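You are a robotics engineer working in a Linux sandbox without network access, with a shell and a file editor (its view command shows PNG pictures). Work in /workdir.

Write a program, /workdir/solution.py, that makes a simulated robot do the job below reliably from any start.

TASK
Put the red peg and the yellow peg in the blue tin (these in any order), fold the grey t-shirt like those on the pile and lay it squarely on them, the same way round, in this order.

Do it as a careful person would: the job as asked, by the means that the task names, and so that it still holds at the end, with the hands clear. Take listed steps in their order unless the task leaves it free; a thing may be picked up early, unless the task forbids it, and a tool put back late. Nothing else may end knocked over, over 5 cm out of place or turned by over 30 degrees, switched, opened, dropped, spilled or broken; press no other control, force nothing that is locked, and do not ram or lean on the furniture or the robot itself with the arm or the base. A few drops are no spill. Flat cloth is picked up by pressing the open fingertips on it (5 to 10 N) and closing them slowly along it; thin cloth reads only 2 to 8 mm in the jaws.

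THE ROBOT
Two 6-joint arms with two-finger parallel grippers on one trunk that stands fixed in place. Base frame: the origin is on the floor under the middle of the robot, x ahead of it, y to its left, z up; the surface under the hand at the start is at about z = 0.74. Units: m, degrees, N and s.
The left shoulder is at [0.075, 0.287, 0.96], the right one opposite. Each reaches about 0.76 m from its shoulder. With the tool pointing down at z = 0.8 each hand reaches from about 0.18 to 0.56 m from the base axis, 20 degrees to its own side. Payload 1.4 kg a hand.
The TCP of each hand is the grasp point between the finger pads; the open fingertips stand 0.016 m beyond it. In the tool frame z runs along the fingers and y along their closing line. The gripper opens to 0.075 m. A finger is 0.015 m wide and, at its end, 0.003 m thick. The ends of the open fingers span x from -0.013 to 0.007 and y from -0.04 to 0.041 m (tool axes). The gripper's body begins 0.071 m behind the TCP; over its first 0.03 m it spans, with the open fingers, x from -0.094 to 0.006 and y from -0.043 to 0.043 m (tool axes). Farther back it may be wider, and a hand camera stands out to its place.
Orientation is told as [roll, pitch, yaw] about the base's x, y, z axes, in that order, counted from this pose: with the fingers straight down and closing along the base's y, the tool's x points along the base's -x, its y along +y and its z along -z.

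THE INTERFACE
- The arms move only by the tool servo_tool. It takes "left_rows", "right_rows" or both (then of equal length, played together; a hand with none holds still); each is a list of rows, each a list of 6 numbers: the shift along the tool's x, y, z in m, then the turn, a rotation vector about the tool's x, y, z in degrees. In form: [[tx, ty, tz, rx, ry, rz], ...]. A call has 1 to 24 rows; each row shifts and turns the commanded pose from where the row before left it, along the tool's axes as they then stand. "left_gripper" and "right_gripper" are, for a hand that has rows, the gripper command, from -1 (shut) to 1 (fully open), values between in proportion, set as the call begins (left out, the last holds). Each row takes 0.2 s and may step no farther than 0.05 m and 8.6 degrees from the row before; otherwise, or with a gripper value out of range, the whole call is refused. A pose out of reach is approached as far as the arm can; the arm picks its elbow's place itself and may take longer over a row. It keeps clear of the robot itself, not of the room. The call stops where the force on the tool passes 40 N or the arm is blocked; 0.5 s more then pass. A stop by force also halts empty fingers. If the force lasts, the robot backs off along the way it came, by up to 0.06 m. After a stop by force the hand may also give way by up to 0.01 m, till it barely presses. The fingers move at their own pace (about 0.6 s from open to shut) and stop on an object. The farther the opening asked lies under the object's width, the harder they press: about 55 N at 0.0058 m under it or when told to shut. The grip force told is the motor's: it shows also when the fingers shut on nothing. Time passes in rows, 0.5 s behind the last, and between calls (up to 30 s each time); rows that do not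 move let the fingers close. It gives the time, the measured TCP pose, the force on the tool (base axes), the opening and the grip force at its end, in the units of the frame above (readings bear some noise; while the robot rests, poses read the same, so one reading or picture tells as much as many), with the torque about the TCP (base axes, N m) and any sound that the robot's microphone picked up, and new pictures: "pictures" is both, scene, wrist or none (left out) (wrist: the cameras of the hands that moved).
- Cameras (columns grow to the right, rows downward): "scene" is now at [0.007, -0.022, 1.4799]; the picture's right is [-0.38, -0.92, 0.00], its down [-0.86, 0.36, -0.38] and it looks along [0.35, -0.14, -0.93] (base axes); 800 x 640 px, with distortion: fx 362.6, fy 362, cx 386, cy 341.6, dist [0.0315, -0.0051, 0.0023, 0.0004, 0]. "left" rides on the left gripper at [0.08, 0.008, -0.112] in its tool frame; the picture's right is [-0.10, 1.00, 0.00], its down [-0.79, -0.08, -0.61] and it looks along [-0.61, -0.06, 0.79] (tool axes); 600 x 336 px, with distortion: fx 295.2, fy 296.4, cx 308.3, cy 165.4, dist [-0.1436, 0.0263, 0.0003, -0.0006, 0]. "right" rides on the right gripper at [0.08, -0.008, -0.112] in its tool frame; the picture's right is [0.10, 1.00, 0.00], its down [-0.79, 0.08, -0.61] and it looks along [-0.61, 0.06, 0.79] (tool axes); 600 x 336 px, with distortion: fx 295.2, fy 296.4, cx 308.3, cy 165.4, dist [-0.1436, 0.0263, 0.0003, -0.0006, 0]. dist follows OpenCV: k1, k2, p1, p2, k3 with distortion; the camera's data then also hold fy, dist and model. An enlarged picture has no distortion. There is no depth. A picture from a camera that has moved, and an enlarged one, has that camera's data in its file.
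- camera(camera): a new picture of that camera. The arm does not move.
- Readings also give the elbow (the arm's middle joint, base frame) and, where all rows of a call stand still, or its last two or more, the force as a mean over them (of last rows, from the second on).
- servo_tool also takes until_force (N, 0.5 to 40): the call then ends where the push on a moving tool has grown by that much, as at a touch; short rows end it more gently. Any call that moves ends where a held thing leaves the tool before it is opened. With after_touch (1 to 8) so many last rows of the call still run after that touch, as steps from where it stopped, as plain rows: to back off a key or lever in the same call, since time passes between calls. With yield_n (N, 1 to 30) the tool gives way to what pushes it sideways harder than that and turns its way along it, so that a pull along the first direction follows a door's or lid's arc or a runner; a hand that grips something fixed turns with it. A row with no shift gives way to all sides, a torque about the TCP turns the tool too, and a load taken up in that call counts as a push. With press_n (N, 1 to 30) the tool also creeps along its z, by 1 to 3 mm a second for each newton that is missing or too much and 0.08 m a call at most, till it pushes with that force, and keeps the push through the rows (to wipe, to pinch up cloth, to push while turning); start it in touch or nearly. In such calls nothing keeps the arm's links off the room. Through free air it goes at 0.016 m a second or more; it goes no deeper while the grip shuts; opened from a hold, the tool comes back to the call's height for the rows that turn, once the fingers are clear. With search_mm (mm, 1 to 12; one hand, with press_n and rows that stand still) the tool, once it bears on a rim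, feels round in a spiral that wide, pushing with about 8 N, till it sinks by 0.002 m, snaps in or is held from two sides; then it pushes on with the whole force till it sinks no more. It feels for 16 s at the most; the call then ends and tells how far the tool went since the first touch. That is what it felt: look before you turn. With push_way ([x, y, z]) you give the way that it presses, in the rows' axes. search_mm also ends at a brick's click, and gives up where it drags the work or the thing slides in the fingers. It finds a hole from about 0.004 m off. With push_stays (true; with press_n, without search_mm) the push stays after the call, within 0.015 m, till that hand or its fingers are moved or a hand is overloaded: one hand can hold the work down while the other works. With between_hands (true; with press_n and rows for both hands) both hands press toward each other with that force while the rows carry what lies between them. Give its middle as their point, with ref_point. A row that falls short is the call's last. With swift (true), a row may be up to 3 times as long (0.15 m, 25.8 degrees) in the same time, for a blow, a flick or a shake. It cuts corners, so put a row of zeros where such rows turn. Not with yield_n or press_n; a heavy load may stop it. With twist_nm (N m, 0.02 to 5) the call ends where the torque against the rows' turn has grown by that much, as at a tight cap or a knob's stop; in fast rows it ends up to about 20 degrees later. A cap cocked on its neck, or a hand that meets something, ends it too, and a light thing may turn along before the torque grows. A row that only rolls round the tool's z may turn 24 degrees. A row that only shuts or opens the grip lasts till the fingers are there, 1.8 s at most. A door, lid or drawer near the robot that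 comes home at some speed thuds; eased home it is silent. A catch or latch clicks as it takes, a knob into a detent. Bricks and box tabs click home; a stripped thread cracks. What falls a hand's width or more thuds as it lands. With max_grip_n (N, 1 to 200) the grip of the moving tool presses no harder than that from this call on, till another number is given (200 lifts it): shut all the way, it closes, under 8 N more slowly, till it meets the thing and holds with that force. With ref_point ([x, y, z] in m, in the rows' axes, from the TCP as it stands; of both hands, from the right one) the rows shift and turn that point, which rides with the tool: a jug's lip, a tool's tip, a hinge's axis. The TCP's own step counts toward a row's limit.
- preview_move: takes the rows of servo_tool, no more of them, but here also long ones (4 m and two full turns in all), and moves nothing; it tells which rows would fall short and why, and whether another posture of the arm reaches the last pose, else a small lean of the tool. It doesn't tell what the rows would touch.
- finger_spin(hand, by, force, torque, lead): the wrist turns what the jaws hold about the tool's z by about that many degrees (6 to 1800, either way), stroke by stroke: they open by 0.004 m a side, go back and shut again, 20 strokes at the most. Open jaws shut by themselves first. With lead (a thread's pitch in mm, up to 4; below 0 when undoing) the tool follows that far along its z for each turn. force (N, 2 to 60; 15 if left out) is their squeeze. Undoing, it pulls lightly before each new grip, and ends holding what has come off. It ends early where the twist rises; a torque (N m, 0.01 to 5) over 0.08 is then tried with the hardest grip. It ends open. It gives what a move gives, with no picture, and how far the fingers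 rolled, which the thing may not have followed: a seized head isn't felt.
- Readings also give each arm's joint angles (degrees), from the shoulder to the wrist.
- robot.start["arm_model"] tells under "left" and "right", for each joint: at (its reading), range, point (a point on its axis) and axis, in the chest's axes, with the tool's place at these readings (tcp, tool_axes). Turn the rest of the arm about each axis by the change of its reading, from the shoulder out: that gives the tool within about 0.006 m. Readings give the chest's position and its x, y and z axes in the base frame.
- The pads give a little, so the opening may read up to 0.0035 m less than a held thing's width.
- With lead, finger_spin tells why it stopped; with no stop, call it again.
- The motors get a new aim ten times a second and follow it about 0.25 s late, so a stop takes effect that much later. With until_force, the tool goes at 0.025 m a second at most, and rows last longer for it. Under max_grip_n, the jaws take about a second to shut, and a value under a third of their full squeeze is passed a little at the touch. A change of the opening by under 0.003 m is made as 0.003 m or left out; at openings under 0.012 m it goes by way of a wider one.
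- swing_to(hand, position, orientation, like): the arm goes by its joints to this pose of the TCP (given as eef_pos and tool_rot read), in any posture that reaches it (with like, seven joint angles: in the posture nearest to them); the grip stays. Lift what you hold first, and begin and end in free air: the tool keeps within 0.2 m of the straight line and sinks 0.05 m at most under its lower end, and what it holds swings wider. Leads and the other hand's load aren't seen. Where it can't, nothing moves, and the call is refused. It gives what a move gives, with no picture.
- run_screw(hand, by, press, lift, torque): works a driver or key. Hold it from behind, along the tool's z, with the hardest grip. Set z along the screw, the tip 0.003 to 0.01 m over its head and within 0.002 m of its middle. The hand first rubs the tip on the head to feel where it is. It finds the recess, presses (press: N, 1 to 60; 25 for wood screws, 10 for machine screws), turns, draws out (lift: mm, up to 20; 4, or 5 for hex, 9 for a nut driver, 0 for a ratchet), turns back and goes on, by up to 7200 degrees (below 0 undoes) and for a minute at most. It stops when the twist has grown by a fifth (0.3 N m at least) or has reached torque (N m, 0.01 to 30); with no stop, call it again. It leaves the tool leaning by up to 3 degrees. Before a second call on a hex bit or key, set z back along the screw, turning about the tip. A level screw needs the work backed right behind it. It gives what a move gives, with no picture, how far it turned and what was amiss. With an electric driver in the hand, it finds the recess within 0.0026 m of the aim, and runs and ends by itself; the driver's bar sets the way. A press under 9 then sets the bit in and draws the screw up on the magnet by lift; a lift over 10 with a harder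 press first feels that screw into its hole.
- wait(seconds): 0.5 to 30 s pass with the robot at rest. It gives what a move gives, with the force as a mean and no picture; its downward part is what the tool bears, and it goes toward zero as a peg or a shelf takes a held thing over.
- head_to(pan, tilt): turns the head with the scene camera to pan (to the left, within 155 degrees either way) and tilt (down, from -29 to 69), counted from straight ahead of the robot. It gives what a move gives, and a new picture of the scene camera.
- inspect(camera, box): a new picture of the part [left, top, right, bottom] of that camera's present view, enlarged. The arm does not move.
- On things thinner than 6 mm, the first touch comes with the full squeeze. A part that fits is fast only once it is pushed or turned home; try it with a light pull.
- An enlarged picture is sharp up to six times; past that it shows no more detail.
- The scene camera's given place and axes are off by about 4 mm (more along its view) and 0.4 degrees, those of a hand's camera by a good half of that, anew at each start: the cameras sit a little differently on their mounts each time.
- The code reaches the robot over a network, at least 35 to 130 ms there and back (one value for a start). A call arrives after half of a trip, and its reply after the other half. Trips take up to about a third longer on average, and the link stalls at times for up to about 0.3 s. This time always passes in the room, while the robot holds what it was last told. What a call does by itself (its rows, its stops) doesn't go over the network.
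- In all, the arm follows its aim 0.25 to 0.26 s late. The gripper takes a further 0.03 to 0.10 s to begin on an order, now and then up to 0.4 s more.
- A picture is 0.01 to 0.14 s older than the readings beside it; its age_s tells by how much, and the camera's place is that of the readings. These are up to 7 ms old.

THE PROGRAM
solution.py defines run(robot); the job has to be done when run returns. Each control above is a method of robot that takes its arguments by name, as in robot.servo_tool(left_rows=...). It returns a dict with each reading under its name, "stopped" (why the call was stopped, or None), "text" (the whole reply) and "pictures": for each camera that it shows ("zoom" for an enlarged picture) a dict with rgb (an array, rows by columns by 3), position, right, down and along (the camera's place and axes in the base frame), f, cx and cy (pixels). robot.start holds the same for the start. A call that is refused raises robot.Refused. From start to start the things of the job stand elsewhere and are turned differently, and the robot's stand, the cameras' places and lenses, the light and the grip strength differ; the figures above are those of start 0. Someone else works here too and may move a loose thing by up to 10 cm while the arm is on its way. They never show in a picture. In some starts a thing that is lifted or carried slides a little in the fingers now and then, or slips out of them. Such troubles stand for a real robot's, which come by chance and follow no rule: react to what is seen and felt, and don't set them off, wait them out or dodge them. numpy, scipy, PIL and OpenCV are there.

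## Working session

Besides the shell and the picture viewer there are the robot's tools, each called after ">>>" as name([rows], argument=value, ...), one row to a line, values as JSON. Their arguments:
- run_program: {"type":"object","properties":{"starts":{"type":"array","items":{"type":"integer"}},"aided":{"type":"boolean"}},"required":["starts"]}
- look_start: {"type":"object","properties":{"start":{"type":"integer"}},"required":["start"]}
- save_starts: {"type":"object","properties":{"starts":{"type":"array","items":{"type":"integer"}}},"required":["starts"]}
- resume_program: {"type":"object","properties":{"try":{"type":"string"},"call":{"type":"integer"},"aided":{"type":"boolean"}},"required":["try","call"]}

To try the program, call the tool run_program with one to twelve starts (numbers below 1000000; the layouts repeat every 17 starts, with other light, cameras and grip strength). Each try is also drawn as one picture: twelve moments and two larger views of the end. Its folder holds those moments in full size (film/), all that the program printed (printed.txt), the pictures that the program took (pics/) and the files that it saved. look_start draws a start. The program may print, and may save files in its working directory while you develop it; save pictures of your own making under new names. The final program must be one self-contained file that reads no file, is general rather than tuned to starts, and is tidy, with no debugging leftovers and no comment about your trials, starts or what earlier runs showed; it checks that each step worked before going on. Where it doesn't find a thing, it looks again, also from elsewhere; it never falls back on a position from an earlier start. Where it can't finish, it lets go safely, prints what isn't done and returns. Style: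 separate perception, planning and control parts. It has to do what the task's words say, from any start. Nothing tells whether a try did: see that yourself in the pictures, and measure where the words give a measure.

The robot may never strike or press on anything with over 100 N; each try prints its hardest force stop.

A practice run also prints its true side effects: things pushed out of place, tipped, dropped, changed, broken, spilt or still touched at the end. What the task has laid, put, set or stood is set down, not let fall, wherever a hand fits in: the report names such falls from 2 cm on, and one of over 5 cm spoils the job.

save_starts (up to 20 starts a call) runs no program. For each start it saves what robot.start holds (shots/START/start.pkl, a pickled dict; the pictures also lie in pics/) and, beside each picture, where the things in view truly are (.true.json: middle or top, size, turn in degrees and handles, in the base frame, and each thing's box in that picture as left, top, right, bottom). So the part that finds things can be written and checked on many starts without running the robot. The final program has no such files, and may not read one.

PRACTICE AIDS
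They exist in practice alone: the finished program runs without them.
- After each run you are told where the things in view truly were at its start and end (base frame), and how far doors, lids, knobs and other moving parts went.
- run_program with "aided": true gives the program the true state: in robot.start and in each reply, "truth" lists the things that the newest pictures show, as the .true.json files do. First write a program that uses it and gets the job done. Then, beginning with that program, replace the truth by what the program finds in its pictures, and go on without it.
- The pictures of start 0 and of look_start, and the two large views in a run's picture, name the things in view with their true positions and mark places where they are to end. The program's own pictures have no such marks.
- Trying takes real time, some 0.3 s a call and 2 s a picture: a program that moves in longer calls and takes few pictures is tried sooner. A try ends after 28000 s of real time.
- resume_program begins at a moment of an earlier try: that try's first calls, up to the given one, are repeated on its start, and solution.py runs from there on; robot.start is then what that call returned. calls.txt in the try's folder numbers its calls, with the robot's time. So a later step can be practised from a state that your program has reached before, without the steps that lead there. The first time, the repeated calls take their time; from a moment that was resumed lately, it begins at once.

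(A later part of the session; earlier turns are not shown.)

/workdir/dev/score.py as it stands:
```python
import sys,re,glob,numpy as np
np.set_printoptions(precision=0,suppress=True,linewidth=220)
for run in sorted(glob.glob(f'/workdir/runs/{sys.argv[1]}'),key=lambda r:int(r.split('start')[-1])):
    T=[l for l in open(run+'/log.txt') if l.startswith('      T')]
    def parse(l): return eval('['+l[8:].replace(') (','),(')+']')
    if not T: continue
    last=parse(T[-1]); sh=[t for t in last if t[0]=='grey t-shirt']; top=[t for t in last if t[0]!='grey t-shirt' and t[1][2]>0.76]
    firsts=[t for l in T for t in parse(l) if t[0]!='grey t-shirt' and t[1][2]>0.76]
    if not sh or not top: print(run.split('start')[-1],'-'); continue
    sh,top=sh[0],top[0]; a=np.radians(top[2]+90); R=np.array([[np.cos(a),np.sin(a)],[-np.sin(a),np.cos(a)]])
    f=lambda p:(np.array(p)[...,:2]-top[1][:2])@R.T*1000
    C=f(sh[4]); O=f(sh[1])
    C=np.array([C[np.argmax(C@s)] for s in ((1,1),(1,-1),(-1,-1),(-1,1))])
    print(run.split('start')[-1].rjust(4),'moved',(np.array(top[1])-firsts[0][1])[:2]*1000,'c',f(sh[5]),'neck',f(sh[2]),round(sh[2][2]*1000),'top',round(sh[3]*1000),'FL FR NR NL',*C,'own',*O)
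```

>>> run_program(starts=[0,4,5,7,17,21,22,25,34,38,39,36], aided=true)

```text
start 0: the program ran to its end; ended at 375 s after 195 calls; force stops 0; side effects: none; picture: runs/039_start0/film.png
truly, at the start (base frame, m): red peg middle [0.343, 0.074, 0.748], turned -112.0 degrees; peg tin top [0.628, 0.171, 0.744], turned -102.0 degrees; yellow peg middle [0.43, 0.079, 0.748], turned -90.0 degrees; grey t-shirt middle [0.444, -0.18, 0.742], its own corners (two of the hem, then the upper outer ends) [[0.184, -0.362, 0.742], [0.184, 0.002, 0.743], [0.571, 0.095, 0.743], [0.571, -0.455, 0.743]], the middle of its top edge [0.668, -0.18, 0.742], 100% lying open; hessian middle [0.332, 0.334, 0.759], its own corners [[0.314, 0.443, 0.743], [0.346, 0.346, 0.743], [0.417, 0.236, 0.743], [0.229, 0.319, 0.743]], 35% lying open; folded grey t-shirt middle [0.317, -0.538, 0.771], turned -91.0 degrees
truly, at the end (base frame, m): red peg middle [0.635, 0.193, 0.752], turned -3.0 degrees; peg tin top [0.628, 0.171, 0.744], turned -102.0 degrees; yellow peg middle [0.629, 0.165, 0.752], turned -8.0 degrees; grey t-shirt middle [0.313, -0.54, 0.793], its own corners (two of the hem, then the upper outer ends) [[0.423, -0.506, 0.79], [0.435, -0.572, 0.797], [0.275, -0.624, 0.79], [0.364, -0.458, 0.794]], the middle of its top edge [0.415, -0.57, 0.797], 29% lying open; hessian middle [0.332, 0.334, 0.759], its own corners [[0.314, 0.443, 0.743], [0.346, 0.346, 0.743], [0.417, 0.236, 0.743], [0.229, 0.319, 0.743]], 35% lying open; folded grey t-shirt middle [0.317, -0.538, 0.771], turned -91.0 degrees; folded grey t-shirt middle [0.326, -0.547, 0.75], turned -93.0 degrees; short fence middle [0.53, 0.37, 0.758], turned -90.0 degrees; long fence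 middle [0.495, 0.635, 0.759], turned -90.0 degrees; short fence middle [0.58, 0.37, 0.758], turned -90.0 degrees; long fence middle [0.545, 0.635, 0.758], turned -90.0 degrees

start 4: the program ran to its end; ended at 362 s after 189 calls; force stops 0; side effects: none; picture: runs/039_start4/film.png
truly, at the start (base frame, m): red peg middle [0.332, 0.068, 0.748], turned -30.0 degrees; peg tin top [0.622, 0.171, 0.744], turned -95.0 degrees; yellow peg middle [0.44, 0.09, 0.748], turned -89.0 degrees; grey t-shirt middle [0.444, -0.18, 0.742], its own corners (two of the hem, then the upper outer ends) [[0.184, -0.362, 0.742], [0.184, 0.002, 0.743], [0.571, 0.095, 0.743], [0.571, -0.455, 0.743]], the middle of its top edge [0.668, -0.18, 0.742], 100% lying open; hessian middle [0.332, 0.334, 0.759], its own corners [[0.314, 0.443, 0.743], [0.346, 0.346, 0.743], [0.417, 0.236, 0.743], [0.229, 0.319, 0.743]], 35% lying open; blue tin middle [0.622, 0.171, 0.757], turned -95.0 degrees; short fence middle [0.53, 0.37, 0.758], turned -90.0 degrees; short fence middle [0.58, 0.37, 0.758], turned -90.0 degrees
truly, at the end (base frame, m): red peg middle [0.628, 0.184, 0.752], turned -8.0 degrees; peg tin top [0.623, 0.17, 0.744], turned -95.0 degrees; yellow peg middle [0.629, 0.154, 0.752], turned -5.0 degrees; grey t-shirt middle [0.373, -0.572, 0.794], its own corners (two of the hem, then the upper outer ends) [[0.471, -0.523, 0.796], [0.491, -0.577, 0.792], [0.337, -0.607, 0.791], [0.389, -0.492, 0.797]], the middle of its top edge [0.485, -0.582, 0.794], 28% lying open; hessian middle [0.332, 0.334, 0.759], its own corners [[0.314, 0.443, 0.743], [0.346, 0.346, 0.743], [0.417, 0.236, 0.743], [0.229, 0.319, 0.743]], 35% lying open; short fence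 middle [0.53, 0.37, 0.758], turned -90.0 degrees; folded grey t-shirt middle [0.384, -0.571, 0.771], turned -89.0 degrees; folded grey t-shirt middle [0.393, -0.578, 0.75], turned -92.0 degrees; long fence middle [0.495, 0.635, 0.759], turned -90.0 degrees; short fence middle [0.58, 0.37, 0.758], turned -90.0 degrees; long fence middle [0.545, 0.635, 0.758], turned -90.0 degrees

start 5: the program ran to its end; ended at 321 s after 180 calls; force stops 0; side effects: none; picture: runs/039_start5/film.png
truly, at the start (base frame, m): red peg middle [0.237, 0.036, 0.748], turned -25.0 degrees; peg tin top [0.586, 0.18, 0.744], turned -97.0 degrees; yellow peg middle [0.376, 0.063, 0.748], turned -90.0 degrees; grey t-shirt middle [0.444, -0.18, 0.742], its own corners (two of the hem, then the upper outer ends) [[0.184, -0.362, 0.742], [0.184, 0.002, 0.743], [0.571, 0.095, 0.743], [0.571, -0.455, 0.743]], the middle of its top edge [0.668, -0.18, 0.742], 100% lying open; hessian middle [0.332, 0.334, 0.759], its own corners [[0.314, 0.443, 0.743], [0.346, 0.346, 0.743], [0.417, 0.236, 0.743], [0.229, 0.319, 0.743]], 35% lying open; blue tin middle [0.586, 0.18, 0.757], turned -97.0 degrees; short fence middle [0.53, 0.37, 0.758], turned -90.0 degrees; short fence middle [0.58, 0.37, 0.758], turned -90.0 degrees; folded grey t-shirt middle [0.39, -0.578, 0.771], turned -89.0 degrees
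truly, at the end (base frame, m): red peg middle [0.586, 0.201, 0.752], turned 7.0 degrees; peg tin top [0.573, 0.183, 0.744], turned -95.0 degrees; yellow peg middle [0.583, 0.17, 0.752], turned -4.0 degrees; grey t-shirt middle [0.383, -0.564, 0.793], its own corners (two of the hem, then the upper outer ends) [[0.506, -0.499, 0.806], [0.516, -0.59, 0.789], [0.387, -0.647, 0.793], [0.353, -0.446, 0.758]], the middle of its top edge [0.482, -0.572, 0.787], 29% lying open; hessian middle [0.332, 0.334, 0.759], its own corners [[0.314, 0.443, 0.743], [0.346, 0.346, 0.743], [0.417, 0.236, 0.743], [0.229, 0.319, 0.743]], 35% lying open; folded grey t-shirt middle [0.39, -0.578, 0.771], turned -89.0 degrees; short fence middle [0.53, 0.37, 0.758], turned -90.0 degrees; folded grey t-shirt middle [0.4, -0.586, 0.75], turned -92.0 degrees; long fence middle [0.495, 0.635, 0.759], turned -90.0 degrees; short fence middle [0.58, 0.37, 0.758], turned -90.0 degrees

start 7: the program ran to its end; ended at 372 s after 193 calls; force stops 0; side effects: none; picture: runs/039_start7/film.png
truly, at the start (base frame, m): red peg middle [0.335, 0.014, 0.748], turned -121.0 degrees; peg tin top [0.688, 0.079, 0.744], turned -115.0 degrees; yellow peg middle [0.402, 0.022, 0.748], turned -86.0 degrees; grey t-shirt middle [0.444, -0.23, 0.742], its own corners (two of the hem, then the upper outer ends) [[0.184, -0.412, 0.742], [0.184, -0.048, 0.743], [0.571, 0.045, 0.743], [0.571, -0.505, 0.743]], the middle of its top edge [0.668, -0.23, 0.742], 100% lying open; long fence middle [0.495, 0.585, 0.759], turned -90.0 degrees; hessian middle [0.332, 0.284, 0.759], its own corners [[0.314, 0.393, 0.743], [0.346, 0.296, 0.743], [0.417, 0.186, 0.743], [0.229, 0.269, 0.743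]], 35% lying open; long fence middle [0.545, 0.585, 0.758], turned -90.0 degrees; short fence middle [0.53, 0.32, 0.758], turned -90.0 degrees; short fence middle [0.58, 0.32, 0.758], turned -90.0 degrees; casting frame leaflet middle [0.734, 0.505, 0.873], turned -90.0 degrees; folded grey t-shirt middle [0.359, -0.607, 0.771], turned -99.0 degrees; folded grey t-shirt middle [0.367, -0.623, 0.75], turned -101.0 degrees
truly, at the end (base frame, m): red peg middle [0.689, 0.1, 0.752], turned -10.0 degrees; peg tin top [0.681, 0.082, 0.744], turned -115.0 degrees; yellow peg middle [0.669, 0.07, 0.752], turned -24.0 degrees; grey t-shirt middle [0.357, -0.597, 0.794], its own corners (two of the hem, then the upper outer ends) [[0.44, -0.653, 0.798], [0.471, -0.638, 0.796], [0.389, -0.564, 0.795], [0.374, -0.618, 0.79]], the middle of its top edge [0.453, -0.638, 0.802], 26% lying open; hessian middle [0.332, 0.284, 0.759], its own corners [[0.314, 0.393, 0.743], [0.346, 0.296, 0.743], [0.417, 0.186, 0.743], [0.229, 0.269, 0.743]], 35% lying open; folded grey t-shirt middle [0.359, -0.607, 0.771], turned -99.0 degrees; folded grey t-shirt middle [0.367, -0.623, 0.75], turned -101.0 degrees; short fence middle [0.53, 0.32, 0.758], turned -90.0 degrees; long fence middle [0.495, 0.585, 0.759], turned -90.0 degrees; long fence middle [0.545, 0.585, 0.758], turned -90.0 degrees; short fence middle [0.58, 0.32, 0.758], turned -90.0 degrees

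start 17: the program ran to its end; ended at 340 s after 178 calls; force stops 0; side effects: none; picture: runs/039_start17/film.png
truly, at the start (base frame, m): red peg middle [0.343, 0.074, 0.748], turned -112.0 degrees; peg tin top [0.628, 0.171, 0.744], turned -102.0 degrees; yellow peg middle [0.43, 0.079, 0.748], turned -90.0 degrees; grey t-shirt middle [0.444, -0.18, 0.742], its own corners (two of the hem, then the upper outer ends) [[0.184, -0.362, 0.742], [0.184, 0.002, 0.743], [0.571, 0.095, 0.743], [0.571, -0.455, 0.743]], the middle of its top edge [0.668, -0.18, 0.742], 100% lying open; hessian middle [0.332, 0.334, 0.759], its own corners [[0.314, 0.443, 0.743], [0.346, 0.346, 0.743], [0.417, 0.236, 0.743], [0.229, 0.319, 0.743]], 35% lying open; blue tin middle [0.628, 0.171, 0.757], turned -102.0 degrees; short fence middle [0.53, 0.37, 0.758], turned -90.0 degrees; short fence middle [0.58, 0.37, 0.758], turned -90.0 degrees; folded grey t-shirt middle [0.317, -0.538, 0.771], turned -91.0 degrees
truly, at the end (base frame, m): red peg middle [0.631, 0.197, 0.752], turned -9.0 degrees; peg tin top [0.628, 0.171, 0.744], turned -102.0 degrees; yellow peg middle [0.626, 0.166, 0.752], turned -7.0 degrees; grey t-shirt middle [0.313, -0.538, 0.794], its own corners (two of the hem, then the upper outer ends) [[0.424, -0.53, 0.792], [0.431, -0.583, 0.795], [0.277, -0.644, 0.777], [0.338, -0.45, 0.796]], the middle of its top edge [0.417, -0.55, 0.79], 29% lying open; hessian middle [0.332, 0.334, 0.759], its own corners [[0.314, 0.443, 0.743], [0.346, 0.346, 0.743], [0.417, 0.236, 0.743], [0.229, 0.319, 0.743]], 35% lying open; folded grey t-shirt middle [0.317, -0.538, 0.771], turned -91.0 degrees; folded grey t-shirt middle [0.326, -0.547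, 0.75], turned -93.0 degrees; short fence middle [0.53, 0.37, 0.758], turned -90.0 degrees; long fence middle [0.495, 0.635, 0.759], turned -90.0 degrees; short fence middle [0.58, 0.37, 0.758], turned -90.0 degrees; long fence middle [0.545, 0.635, 0.758], turned -90.0 degrees

start 21: the program ran to its end; ended at 333 s after 179 calls; force stops 0; side effects: none; picture: runs/039_start21/film.png
truly, at the start (base frame, m): red peg middle [0.332, 0.068, 0.748], turned -30.0 degrees; peg tin top [0.622, 0.171, 0.744], turned -95.0 degrees; yellow peg middle [0.44, 0.09, 0.748], turned -89.0 degrees; grey t-shirt middle [0.444, -0.18, 0.742], its own corners (two of the hem, then the upper outer ends) [[0.184, -0.362, 0.742], [0.184, 0.002, 0.743], [0.571, 0.095, 0.743], [0.571, -0.455, 0.743]], the middle of its top edge [0.668, -0.18, 0.742], 100% lying open; hessian middle [0.332, 0.334, 0.759], its own corners [[0.314, 0.443, 0.743], [0.346, 0.346, 0.743], [0.417, 0.236, 0.743], [0.229, 0.319, 0.743]], 35% lying open; short fence middle [0.53, 0.37, 0.758], turned -90.0 degrees; long fence middle [0.495, 0.635, 0.759], turned -90.0 degrees; short fence middle [0.58, 0.37, 0.758], turned -90.0 degrees; long fence middle [0.545, 0.635, 0.758], turned -90.0 degrees
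truly, at the end (base frame, m): red peg middle [0.621, 0.185, 0.752], turned -6.0 degrees; peg tin top [0.621, 0.171, 0.744], turned -95.0 degrees; yellow peg middle [0.618, 0.159, 0.752], turned -8.0 degrees; grey t-shirt middle [0.366, -0.567, 0.795], its own corners (two of the hem, then the upper outer ends) [[0.487, -0.504, 0.797], [0.493, -0.599, 0.796], [0.347, -0.643, 0.791], [0.327, -0.54, 0.794]], the middle of its top edge [0.472, -0.574, 0.789], 28% lying open; hessian middle [0.332, 0.334, 0.759], its own corners [[0.314, 0.443, 0.743], [0.346, 0.346, 0.743], [0.417, 0.236, 0.743], [0.229, 0.319, 0.743]], 35% lying open; short fence middle [0.53, 0.37, 0.758], turned -90.0 degrees; folded grey t-shirt middle [0.384, -0.571, 0.771], turned -89.0 degrees; folded grey t-shirt middle [0.393, -0.578, 0.75], turned -92.0 degrees; long fence middle [0.495, 0.635, 0.759], turned -90.0 degrees; short fence middle [0.58, 0.37, 0.758], turned -90.0 degrees; long fence middle [0.545, 0.635, 0.758], turned -90.0 degrees

start 22: the program ran to its end; ended at 374 s after 196 calls; force stops 0; side effects: none; picture: runs/039_start22/film.png
truly, at the start (base frame, m): red peg middle [0.237, 0.036, 0.748], turned -25.0 degrees; peg tin top [0.586, 0.18, 0.744], turned -97.0 degrees; yellow peg middle [0.376, 0.063, 0.748], turned -90.0 degrees; grey t-shirt middle [0.444, -0.18, 0.742], its own corners (two of the hem, then the upper outer ends) [[0.184, -0.362, 0.742], [0.184, 0.002, 0.743], [0.571, 0.095, 0.743], [0.571, -0.455, 0.743]], the middle of its top edge [0.668, -0.18, 0.742], 100% lying open; hessian middle [0.332, 0.334, 0.759], its own corners [[0.314, 0.443, 0.743], [0.346, 0.346, 0.743], [0.417, 0.236, 0.743], [0.229, 0.319,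 0.743]], 35% lying open; blue tin middle [0.586, 0.18, 0.757], turned -97.0 degrees; short fence middle [0.53, 0.37, 0.758], turned -90.0 degrees; short fence middle [0.58, 0.37, 0.758], turned -90.0 degrees; folded grey t-shirt middle [0.39, -0.578, 0.771], turned -89.0 degrees; folded grey t-shirt middle [0.4, -0.586, 0.75], turned -92.0 degrees
truly, at the end (base frame, m): red peg middle [0.59, 0.209, 0.752], turned -15.0 degrees; peg tin top [0.586, 0.18, 0.744], turned -97.0 degrees; yellow peg middle [0.57, 0.169, 0.767], turned -4.0 degrees; grey t-shirt middle [0.383, -0.546, 0.791], its own corners (two of the hem, then the upper outer ends) [[0.481, -0.446, 0.769], [0.497, -0.551, 0.794], [0.359, -0.575, 0.795], [0.391, -0.451, 0.747]], the middle of its top edge [0.491, -0.559, 0.797], 28% lying open; hessian middle [0.332, 0.334, 0.759], its own corners [[0.314, 0.443, 0.743], [0.346, 0.346, 0.743], [0.417, 0.236, 0.743], [0.229, 0.319, 0.743]], 35% lying open; folded grey t-shirt middle [0.39, -0.578, 0.771], turned -89.0 degrees; short fence middle [0.53, 0.37, 0.758], turned -90.0 degrees; folded grey t-shirt middle [0.4, -0.586, 0.75], turned -92.0 degrees; short fence middle [0.58, 0.37, 0.758], turned -90.0 degrees; long fence middle [0.495, 0.635, 0.759], turned -90.0 degrees

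start 25: the program ran to its end; ended at 354 s after 186 calls; force stops 0; side effects: red peg was let fall 2 cm into its place; yellow peg was let fall 4 cm into its place; picture: runs/039_start25/film.png
truly, at the start (base frame, m): red peg middle [0.429, 0.123, 0.748], turned -99.0 degrees; peg tin top [0.797, 0.155, 0.744], turned -57.0 degrees; yellow peg middle [0.501, 0.135, 0.748], turned -89.0 degrees; grey t-shirt middle [0.544, -0.13, 0.742], its own corners (two of the hem, then the upper outer ends) [[0.284, -0.312, 0.742], [0.284, 0.052, 0.743], [0.671, 0.145, 0.743], [0.671, -0.405, 0.743]], the middle of its top edge [0.768, -0.13, 0.742], 100% lying open; hessian middle [0.432, 0.384, 0.759], its own corners [[0.414, 0.493, 0.743], [0.446, 0.396, 0.743], [0.517, 0.286, 0.743], [0.329, 0.369, 0.743]], 35% lying open; short fence middle [0.63, 0.42, 0.758], turned -90.0 degrees; short fence middle [0.68, 0.42, 0.758], turned -90.0 degrees
truly, at the end (base frame, m): red peg middle [0.787, 0.166, 0.752], turned -8.0 degrees; peg tin top [0.797, 0.155, 0.744], turned -57.0 degrees; yellow peg middle [0.782, 0.141, 0.752], turned -22.0 degrees; grey t-shirt middle [0.404, -0.487, 0.792], its own corners (two of the hem, then the upper outer ends) [[0.527, -0.462, 0.79], [0.506, -0.575, 0.792], [0.398, -0.553, 0.791], [0.411, -0.418, 0.793]], the middle of its top edge [0.515, -0.512, 0.788], 30% lying open; hessian middle [0.432, 0.384, 0.759], its own corners [[0.414, 0.493, 0.743], [0.446, 0.396, 0.743], [0.517, 0.286, 0.743], [0.329, 0.369, 0.743]], 35% lying open; folded grey t-shirt middle [0.411, -0.484, 0.771], turned -96.0 degrees; folded grey t-shirt middle [0.419, -0.498, 0.75], turned -98.0 degrees

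start 34: the program ran to its end; ended at 350 s after 182 calls; force stops 0; side effects: none; picture: runs/039_start34/film.png
truly, at the start (base frame, m): red peg middle [0.343, 0.074, 0.748], turned -112.0 degrees; peg tin top [0.628, 0.171, 0.744], turned -102.0 degrees; yellow peg middle [0.43, 0.079, 0.748], turned -90.0 degrees; grey t-shirt middle [0.444, -0.18, 0.742], its own corners (two of the hem, then the upper outer ends) [[0.184, -0.362, 0.742], [0.184, 0.002, 0.743], [0.571, 0.095, 0.743], [0.571, -0.455, 0.743]], the middle of its top edge [0.668, -0.18, 0.742], 100% lying open; hessian middle [0.332, 0.334, 0.759], its own corners [[0.314, 0.443, 0.743], [0.346, 0.346, 0.743], [0.417, 0.236, 0.743], [0.229, 0.319, 0.743]], 35% lying open; short fence middle [0.53, 0.37, 0.758], turned -90.0 degrees; long fence middle [0.495, 0.635, 0.759], turned -90.0 degrees; short fence middle [0.58, 0.37, 0.758], turned -90.0 degrees; long fence middle [0.545, 0.635, 0.758], turned -90.0 degrees; folded grey t-shirt middle [0.317, -0.538, 0.771], turned -91.0 degrees
truly, at the end (base frame, m): red peg middle [0.627, 0.19, 0.752], turned -8.0 degrees; peg tin top [0.628, 0.171, 0.744], turned -102.0 degrees; yellow peg middle [0.621, 0.162, 0.752], turned -8.0 degrees; grey t-shirt middle [0.311, -0.55, 0.792], its own corners (two of the hem, then the upper outer ends) [[0.439, -0.507, 0.805], [0.436, -0.608, 0.795], [0.292, -0.64, 0.799], [0.334, -0.49, 0.794]], the middle of its top edge [0.409, -0.573, 0.787], 28% lying open; hessian middle [0.332, 0.334, 0.759], its own corners [[0.314, 0.443, 0.743], [0.346, 0.346, 0.743], [0.417, 0.236, 0.743], [0.229, 0.319, 0.743]], 35% lying open; folded grey t-shirt middle [0.317, -0.538, 0.771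], turned -91.0 degrees; folded grey t-shirt middle [0.326, -0.547, 0.75], turned -93.0 degrees; short fence middle [0.53, 0.37, 0.758], turned -90.0 degrees; long fence middle [0.495, 0.635, 0.759], turned -90.0 degrees; short fence middle [0.58, 0.37, 0.758], turned -90.0 degrees; long fence middle [0.545, 0.635, 0.758], turned -90.0 degrees

start 38: the program ran to its end; ended at 358 s after 194 calls; force stops 0; side effects: none; picture: runs/039_start38/film.png
truly, at the start (base frame, m): red peg middle [0.332, 0.068, 0.748], turned -30.0 degrees; peg tin top [0.622, 0.171, 0.744], turned -95.0 degrees; yellow peg middle [0.44, 0.09, 0.748], turned -89.0 degrees; grey t-shirt middle [0.444, -0.18, 0.742], its own corners (two of the hem, then the upper outer ends) [[0.184, -0.362, 0.742], [0.184, 0.002, 0.743], [0.571, 0.095, 0.743], [0.571, -0.455, 0.743]], the middle of its top edge [0.668, -0.18, 0.742], 100% lying open; hessian middle [0.332, 0.334, 0.759], its own corners [[0.314, 0.443, 0.743], [0.346, 0.346, 0.743], [0.417, 0.236, 0.743], [0.229, 0.319, 0.743]], 35% lying open; short fence middle [0.53, 0.37, 0.758], turned -90.0 degrees; blue tin middle [0.622, 0.171, 0.757], turned -95.0 degrees; short fence middle [0.58, 0.37, 0.758], turned -90.0 degrees; folded grey t-shirt middle [0.384, -0.571, 0.771], turned -89.0 degrees; folded grey t-shirt middle [0.393, -0.578, 0.75], turned -92.0 degrees
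truly, at the end (base frame, m): red peg middle [0.618, 0.185, 0.752], turned -7.0 degrees; peg tin top [0.622, 0.171, 0.744], turned -95.0 degrees; yellow peg middle [0.618, 0.156, 0.752], turned -5.0 degrees; grey t-shirt middle [0.369, -0.58, 0.794], its own corners (two of the hem, then the upper outer ends) [[0.476, -0.533, 0.79], [0.49, -0.61, 0.794], [0.358, -0.653, 0.791], [0.398, -0.516, 0.791]], the middle of its top edge [0.476, -0.598, 0.789], 29% lying open; hessian middle [0.332, 0.334, 0.759], its own corners [[0.314, 0.443, 0.743], [0.346, 0.346, 0.743], [0.417, 0.236, 0.743], [0.229, 0.319, 0.743]], 35% lying open; short fence middle [0.53, 0.37, 0.758], turned -90.0 degrees; folded grey t-shirt middle [0.384, -0.571, 0.771], turned -89.0 degrees; folded grey t-shirt middle [0.393, -0.578, 0.75], turned -92.0 degrees; long fence middle [0.495, 0.635, 0.759], turned -90.0 degrees; short fence middle [0.58, 0.37, 0.758], turned -90.0 degrees; long fence middle [0.545, 0.635, 0.758], turned -90.0 degrees

start 39: the program ran to its end; ended at 358 s after 187 calls; force stops 0; side effects: none; picture: runs/039_start39/film.png
truly, at the start (base frame, m): red peg middle [0.237, 0.036, 0.748], turned -25.0 degrees; peg tin top [0.586, 0.18, 0.744], turned -97.0 degrees; yellow peg middle [0.376, 0.063, 0.748], turned -90.0 degrees; grey t-shirt middle [0.444, -0.18, 0.742], its own corners (two of the hem, then the upper outer ends) [[0.184, -0.362, 0.742], [0.184, 0.002, 0.743], [0.571, 0.095, 0.743], [0.571, -0.455, 0.743]], the middle of its top edge [0.668, -0.18, 0.742], 100% lying open; hessian middle [0.332, 0.334, 0.759], its own corners [[0.314, 0.443, 0.743], [0.346, 0.346, 0.743], [0.417, 0.236, 0.743], [0.229, 0.319, 0.743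]], 35% lying open; blue tin middle [0.586, 0.18, 0.757], turned -97.0 degrees; short fence middle [0.53, 0.37, 0.758], turned -90.0 degrees; short fence middle [0.58, 0.37, 0.758], turned -90.0 degrees
truly, at the end (base frame, m): red peg middle [0.57, 0.198, 0.768], turned -3.0 degrees; peg tin top [0.586, 0.18, 0.744], turned -98.0 degrees; yellow peg middle [0.59, 0.164, 0.752], turned -9.0 degrees; grey t-shirt middle [0.394, -0.578, 0.793], its own corners (two of the hem, then the upper outer ends) [[0.528, -0.534, 0.792], [0.508, -0.627, 0.799], [0.412, -0.554, 0.791], [0.395, -0.597, 0.786]], the middle of its top edge [0.495, -0.585, 0.788], 28% lying open; hessian middle [0.332, 0.334, 0.759], its own corners [[0.314, 0.443, 0.743], [0.346, 0.346, 0.743], [0.417, 0.236, 0.743], [0.229, 0.319, 0.743]], 35% lying open; short fence middle [0.53, 0.37, 0.758], turned -90.0 degrees; folded grey t-shirt middle [0.39, -0.578, 0.771], turned -89.0 degrees; folded grey t-shirt middle [0.4, -0.586, 0.75], turned -92.0 degrees; long fence middle [0.495, 0.635, 0.759], turned -90.0 degrees; short fence middle [0.58, 0.37, 0.758], turned -90.0 degrees; long fence middle [0.545, 0.635, 0.758], turned -90.0 degrees

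start 36: the program ran to its end; ended at 348 s after 187 calls; force stops 0; side effects: none; picture: runs/039_start36/film.png
truly, at the start (base frame, m): red peg middle [0.373, 0.106, 0.748], turned -114.0 degrees; peg tin top [0.744, 0.129, 0.744], turned -102.0 degrees; yellow peg middle [0.466, 0.129, 0.748], turned -73.0 degrees; grey t-shirt middle [0.494, -0.13, 0.742], its own corners (two of the hem, then the upper outer ends) [[0.234, -0.312, 0.742], [0.234, 0.052, 0.743], [0.621, 0.145, 0.743], [0.621, -0.405, 0.743]], the middle of its top edge [0.718, -0.13, 0.742], 100% lying open; hessian middle [0.382, 0.384, 0.759], its own corners [[0.364, 0.493, 0.743], [0.396, 0.396, 0.743], [0.467, 0.286, 0.743], [0.279, 0.369, 0.743]], 35% lying open; short fence middle [0.58, 0.42, 0.758], turned -90.0 degrees; folded grey t-shirt middle [0.404, -0.501, 0.771], turned -93.0 degrees; folded grey t-shirt middle [0.413, -0.512, 0.75], turned -96.0 degrees; long fence middle [0.545, 0.685, 0.759], turned -90.0 degrees
truly, at the end (base frame, m): red peg middle [0.755, 0.145, 0.752], turned -25.0 degrees; peg tin top [0.744, 0.128, 0.744], turned -102.0 degrees; yellow peg middle [0.749, 0.115, 0.752], turned -24.0 degrees; grey t-shirt middle [0.408, -0.493, 0.793], its own corners (two of the hem, then the upper outer ends) [[0.546, -0.461, 0.797], [0.538, -0.565, 0.792], [0.389, -0.571, 0.793], [0.418, -0.477, 0.787]], the middle of its top edge [0.501, -0.502, 0.788], 29% lying open; hessian middle [0.382, 0.384, 0.759], its own corners [[0.364, 0.493, 0.743], [0.396, 0.396, 0.743], [0.467, 0.286, 0.743], [0.279, 0.369, 0.743]], 35% lying open; folded grey t-shirt middle [0.404, -0.501, 0.771], turned -93.0 degrees; folded grey t-shirt middle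 [0.413, -0.512, 0.75], turned -96.0 degrees; short fence middle [0.58, 0.42, 0.758], turned -90.0 degrees
```

```bash
cd /workdir; python dev/score.py '039_start*'; python dev/widths.py '039_start*'; python dev/stages.py '039_start*' 0.19 0.00125 5:0 7:0 end:0 6
```

```text
   0 moved [0. 0.] c [-4. -2.] neck [ 99. -30.] 797 top 814 FL FR NR NL [126.  98.] [ 119. -104.] [-113.  -89.] [-97. 105.] own [105.  34.] [119. -32.] [-40. -87.] [46. 81.]
   4 moved [0. 0.] c [-11.  -1.] neck [101. -13.] 794 top 819 FL FR NR NL [ 96. 106.] [117. -84.] [-104. -102.] [-118.   93.] own [88. 46.] [107.  -8.] [-48. -35.] [ 6. 79.]
   5 moved [0. 0.] c [-7. 14.] neck [92.  4.] 787 top 815 FL FR NR NL [138.  90.] [128. -88.] [-104.  -80.] [-107.  115.] own [117.  77.] [126. -14.] [ -4. -69.] [-35. 133.]
   7 moved [0. 0.] c [-4. 10.] neck [ 98. -16.] 802 top 824 FL FR NR NL [107. 102.] [114. -85.] [-111.  -60.] [-96. 106.] own [ 87. -33.] [115. -13.] [23. 47.] [17. -9.]
  17 moved [0. 0.] c [-4. -0.] neck [100. -10.] 790 top 825 FL FR NR NL [136.  86.] [ 117. -104.] [-112.  -86.] [-100.  107.] own [107.  10.] [115. -43.] [ -38. -107.] [19. 88.]
  21 moved [0. 0.] c [-18.   4.] neck [88. -5.] 789 top 822 FL FR NR NL [121.  85.] [115. -96.] [-116.  -86.] [-112.  103.] own [104.  65.] [108. -30.] [-38. -71.] [-56.  32.]
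  22 moved [0. 0.] c [-6. 32.] neck [101.  17.] 797 top 816 FL FR NR NL [ 88. 147.] [ 90. -90.] [-104.  -77.] [-115.  128.] own [ 93. 130.] [107.  25.] [-31.   4.] [  3. 127.]
  25 moved [0. 0.] c [-7. -4.] neck [106. -17.] 788 top 817 FL FR NR NL [132.  96.] [ 101. -118.] [-113.  -97.] [-103.  116.] own [113.  34.] [104. -81.] [ -6. -70.] [-7. 66.]
  34 moved [0. 0.] c [ -6. -12.] neck [ 93. -33.] 787 top 815 FL FR NR NL [138.  70.] [ 116. -114.] [-112.  -95.] [-91. 107.] own [121.  33.] [120. -68.] [ -23. -102.] [16. 48.]
  36 moved [0. 0.] c [4. 8.] neck [97.  4.] 788 top 821 FL FR NR NL [150.  62.] [ 129. -100.] [-100.  -79.] [-84. 127.] own [140.  47.] [137. -57.] [-11. -71.] [13. 25.]
  38 moved [0. 0.] c [-15.  -9.] neck [ 92. -29.] 789 top 816 FL FR NR NL [112.  95.] [ 109. -113.] [-116. -101.] [-119.  103.] own [93. 36.] [105. -41.] [-27. -82.] [15. 55.]
  39 moved [0. 0.] c [ 4. -0.] neck [105.  -9.] 788 top 819 FL FR NR NL [145.  56.] [ 115. -114.] [-109.  -75.] [-84. 115.] own [139.  42.] [117. -51.] [22. 24.] [  5. -19.]
  0 off [1. 1.]  0.9 left [88. 95. 95. 98. 98.] strip [207. 221. 211. 215. 217.] mid [-1. -1.  2.  0. -4.] 5:238x214 6:233x218 7:235x223
  4 off [-4.  4.]  0.1 left [91. 95. 95. 98. 97.] strip [184. 206. 214. 217. 212.] mid [ 5.  1.  1. -1. -3.] 5:233x212 6:228x212 7:227x219
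  5 off [-3. -9.]  1.2 left [ 81.  93.  99. 105. 109.] strip [184. 202. 204. 209. 213.] mid [ 5.  1. -1.  1.  2.] 5:251x222 6:247x222 7:244x225
  7 off [-7.  4.]  0.3 left [71. 83. 91. 96. 98.] strip [152. 165. 183. 201. 207.] mid [ 11.   7.  -1.  -9. -12.] 5:239x192 6:229x188 7:231x190
 17 off [-7. -9.]  1.1 left [101. 108. 110. 116. 114.] strip [207. 221. 220. 222. 218.] mid [-0. -1.  1.  0. -3.] 5:244x217 6:237x212 7:236x220
 21 off [-10.  -3.] -0.1 left [105. 108. 110. 113. 115.] strip [183. 197. 203. 207. 203.] mid [ 5.  1. -0. -0. -1.] 5:248x216 6:243x205 7:240x213
 22 off [ -5. -16.]  2.1 left [ 77.  88.  98. 106. 107.] strip [166. 187. 214. 219. 218.] mid [12. 10.  1. -2. -4.] 5:239x217 6:231x220 7:234x218
 25 off [ -2. -13.]  0.9 left [103. 113. 117. 118. 117.] strip [222. 232. 230. 225. 221.] mid [-2.  1.  2. -1. -4.] 5:244x236 6:237x234 7:234x238
 34 off [-4. -3.]  1.2 left [100. 102. 103. 103. 104.] strip [193. 207. 213. 213. 213.] mid [ 3.  1. -0. -0. -1.] 5:250x211 6:242x209 7:240x216
 36 off [  6. -34.]  4.8 left [ 83.  97. 109. 117. 120.] strip [180. 191. 219. 224. 224.] mid [11. 12.  1. -2. -4.] 5:251x221 6:249x216 7:247x221
 38 off [-6.  4.]  0.3 left [100. 100.  97.  99.  97.] strip [204. 220. 222. 219. 216.] mid [ 3.  0.  0.  0. -2.] 5:242x224 6:239x214 7:237x231
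 39 off [-7. -9.]  0.1 left [ 86.  95. 102. 110. 114.] strip [178. 194. 204. 207. 209.] mid [ 9.  4. -1. -1. -0.] 5:242x210 6:236x212 7:237x215
```

View /workdir/tmp/a.png

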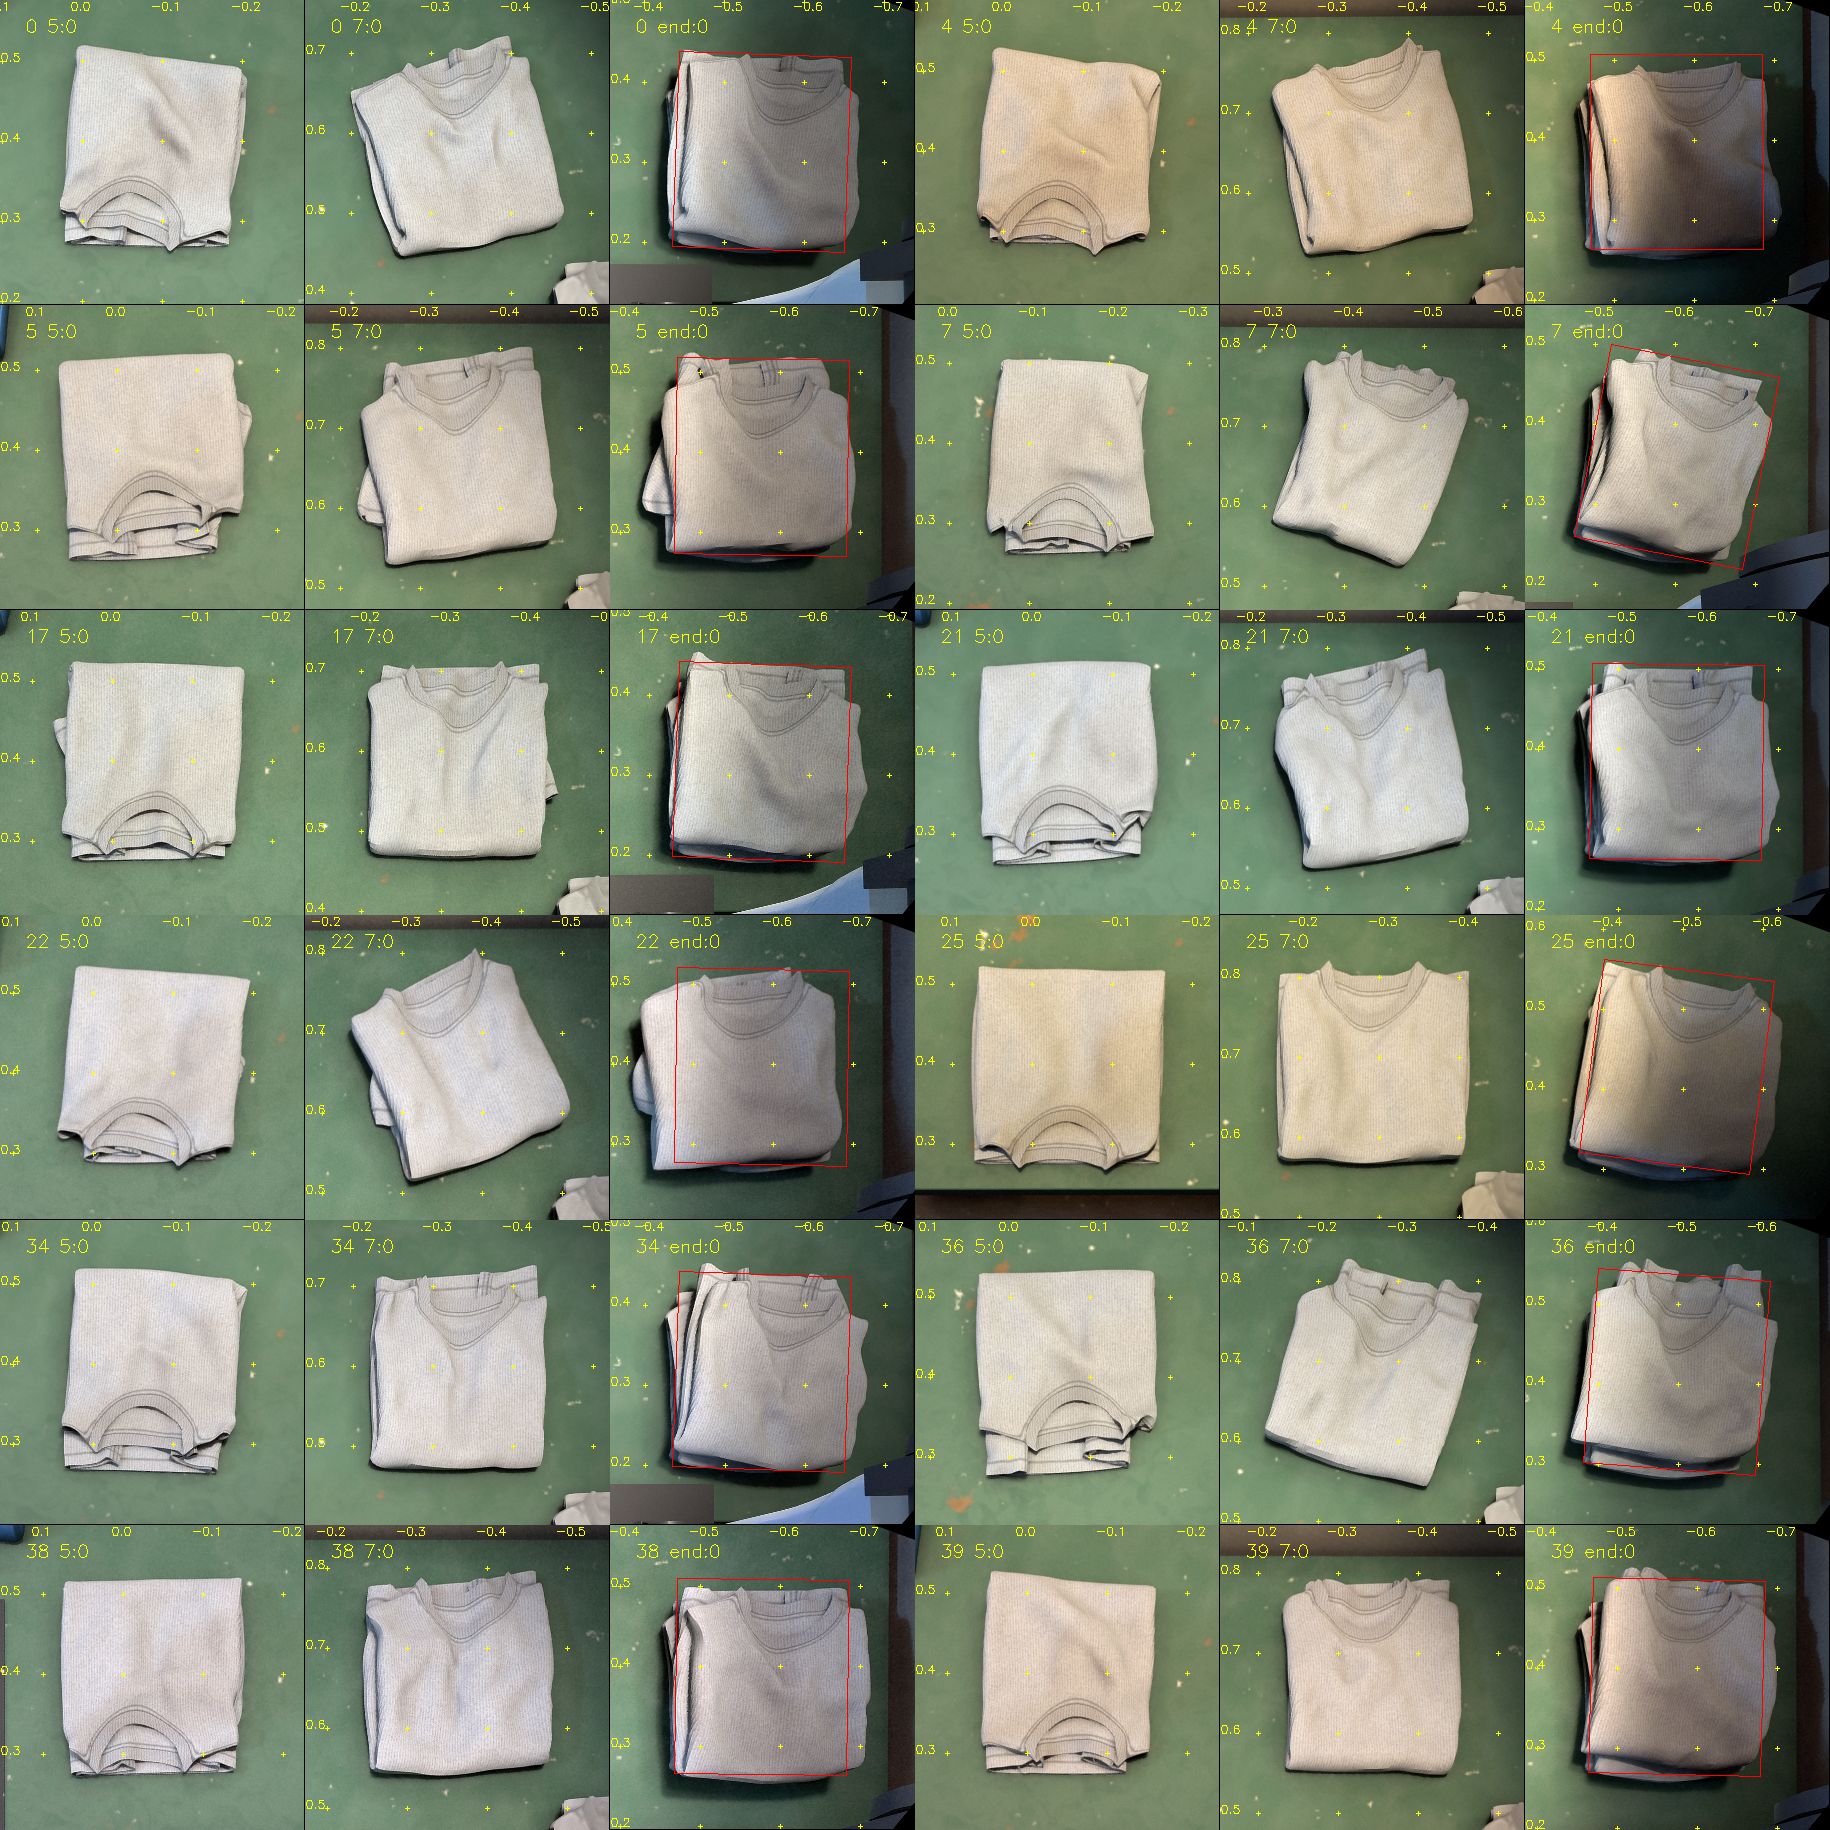

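```bash
cd /workdir && python dev/stages.py '039_start*' 0.28 0.0018 3:0 4:0 8
```

```text
(no output)
```

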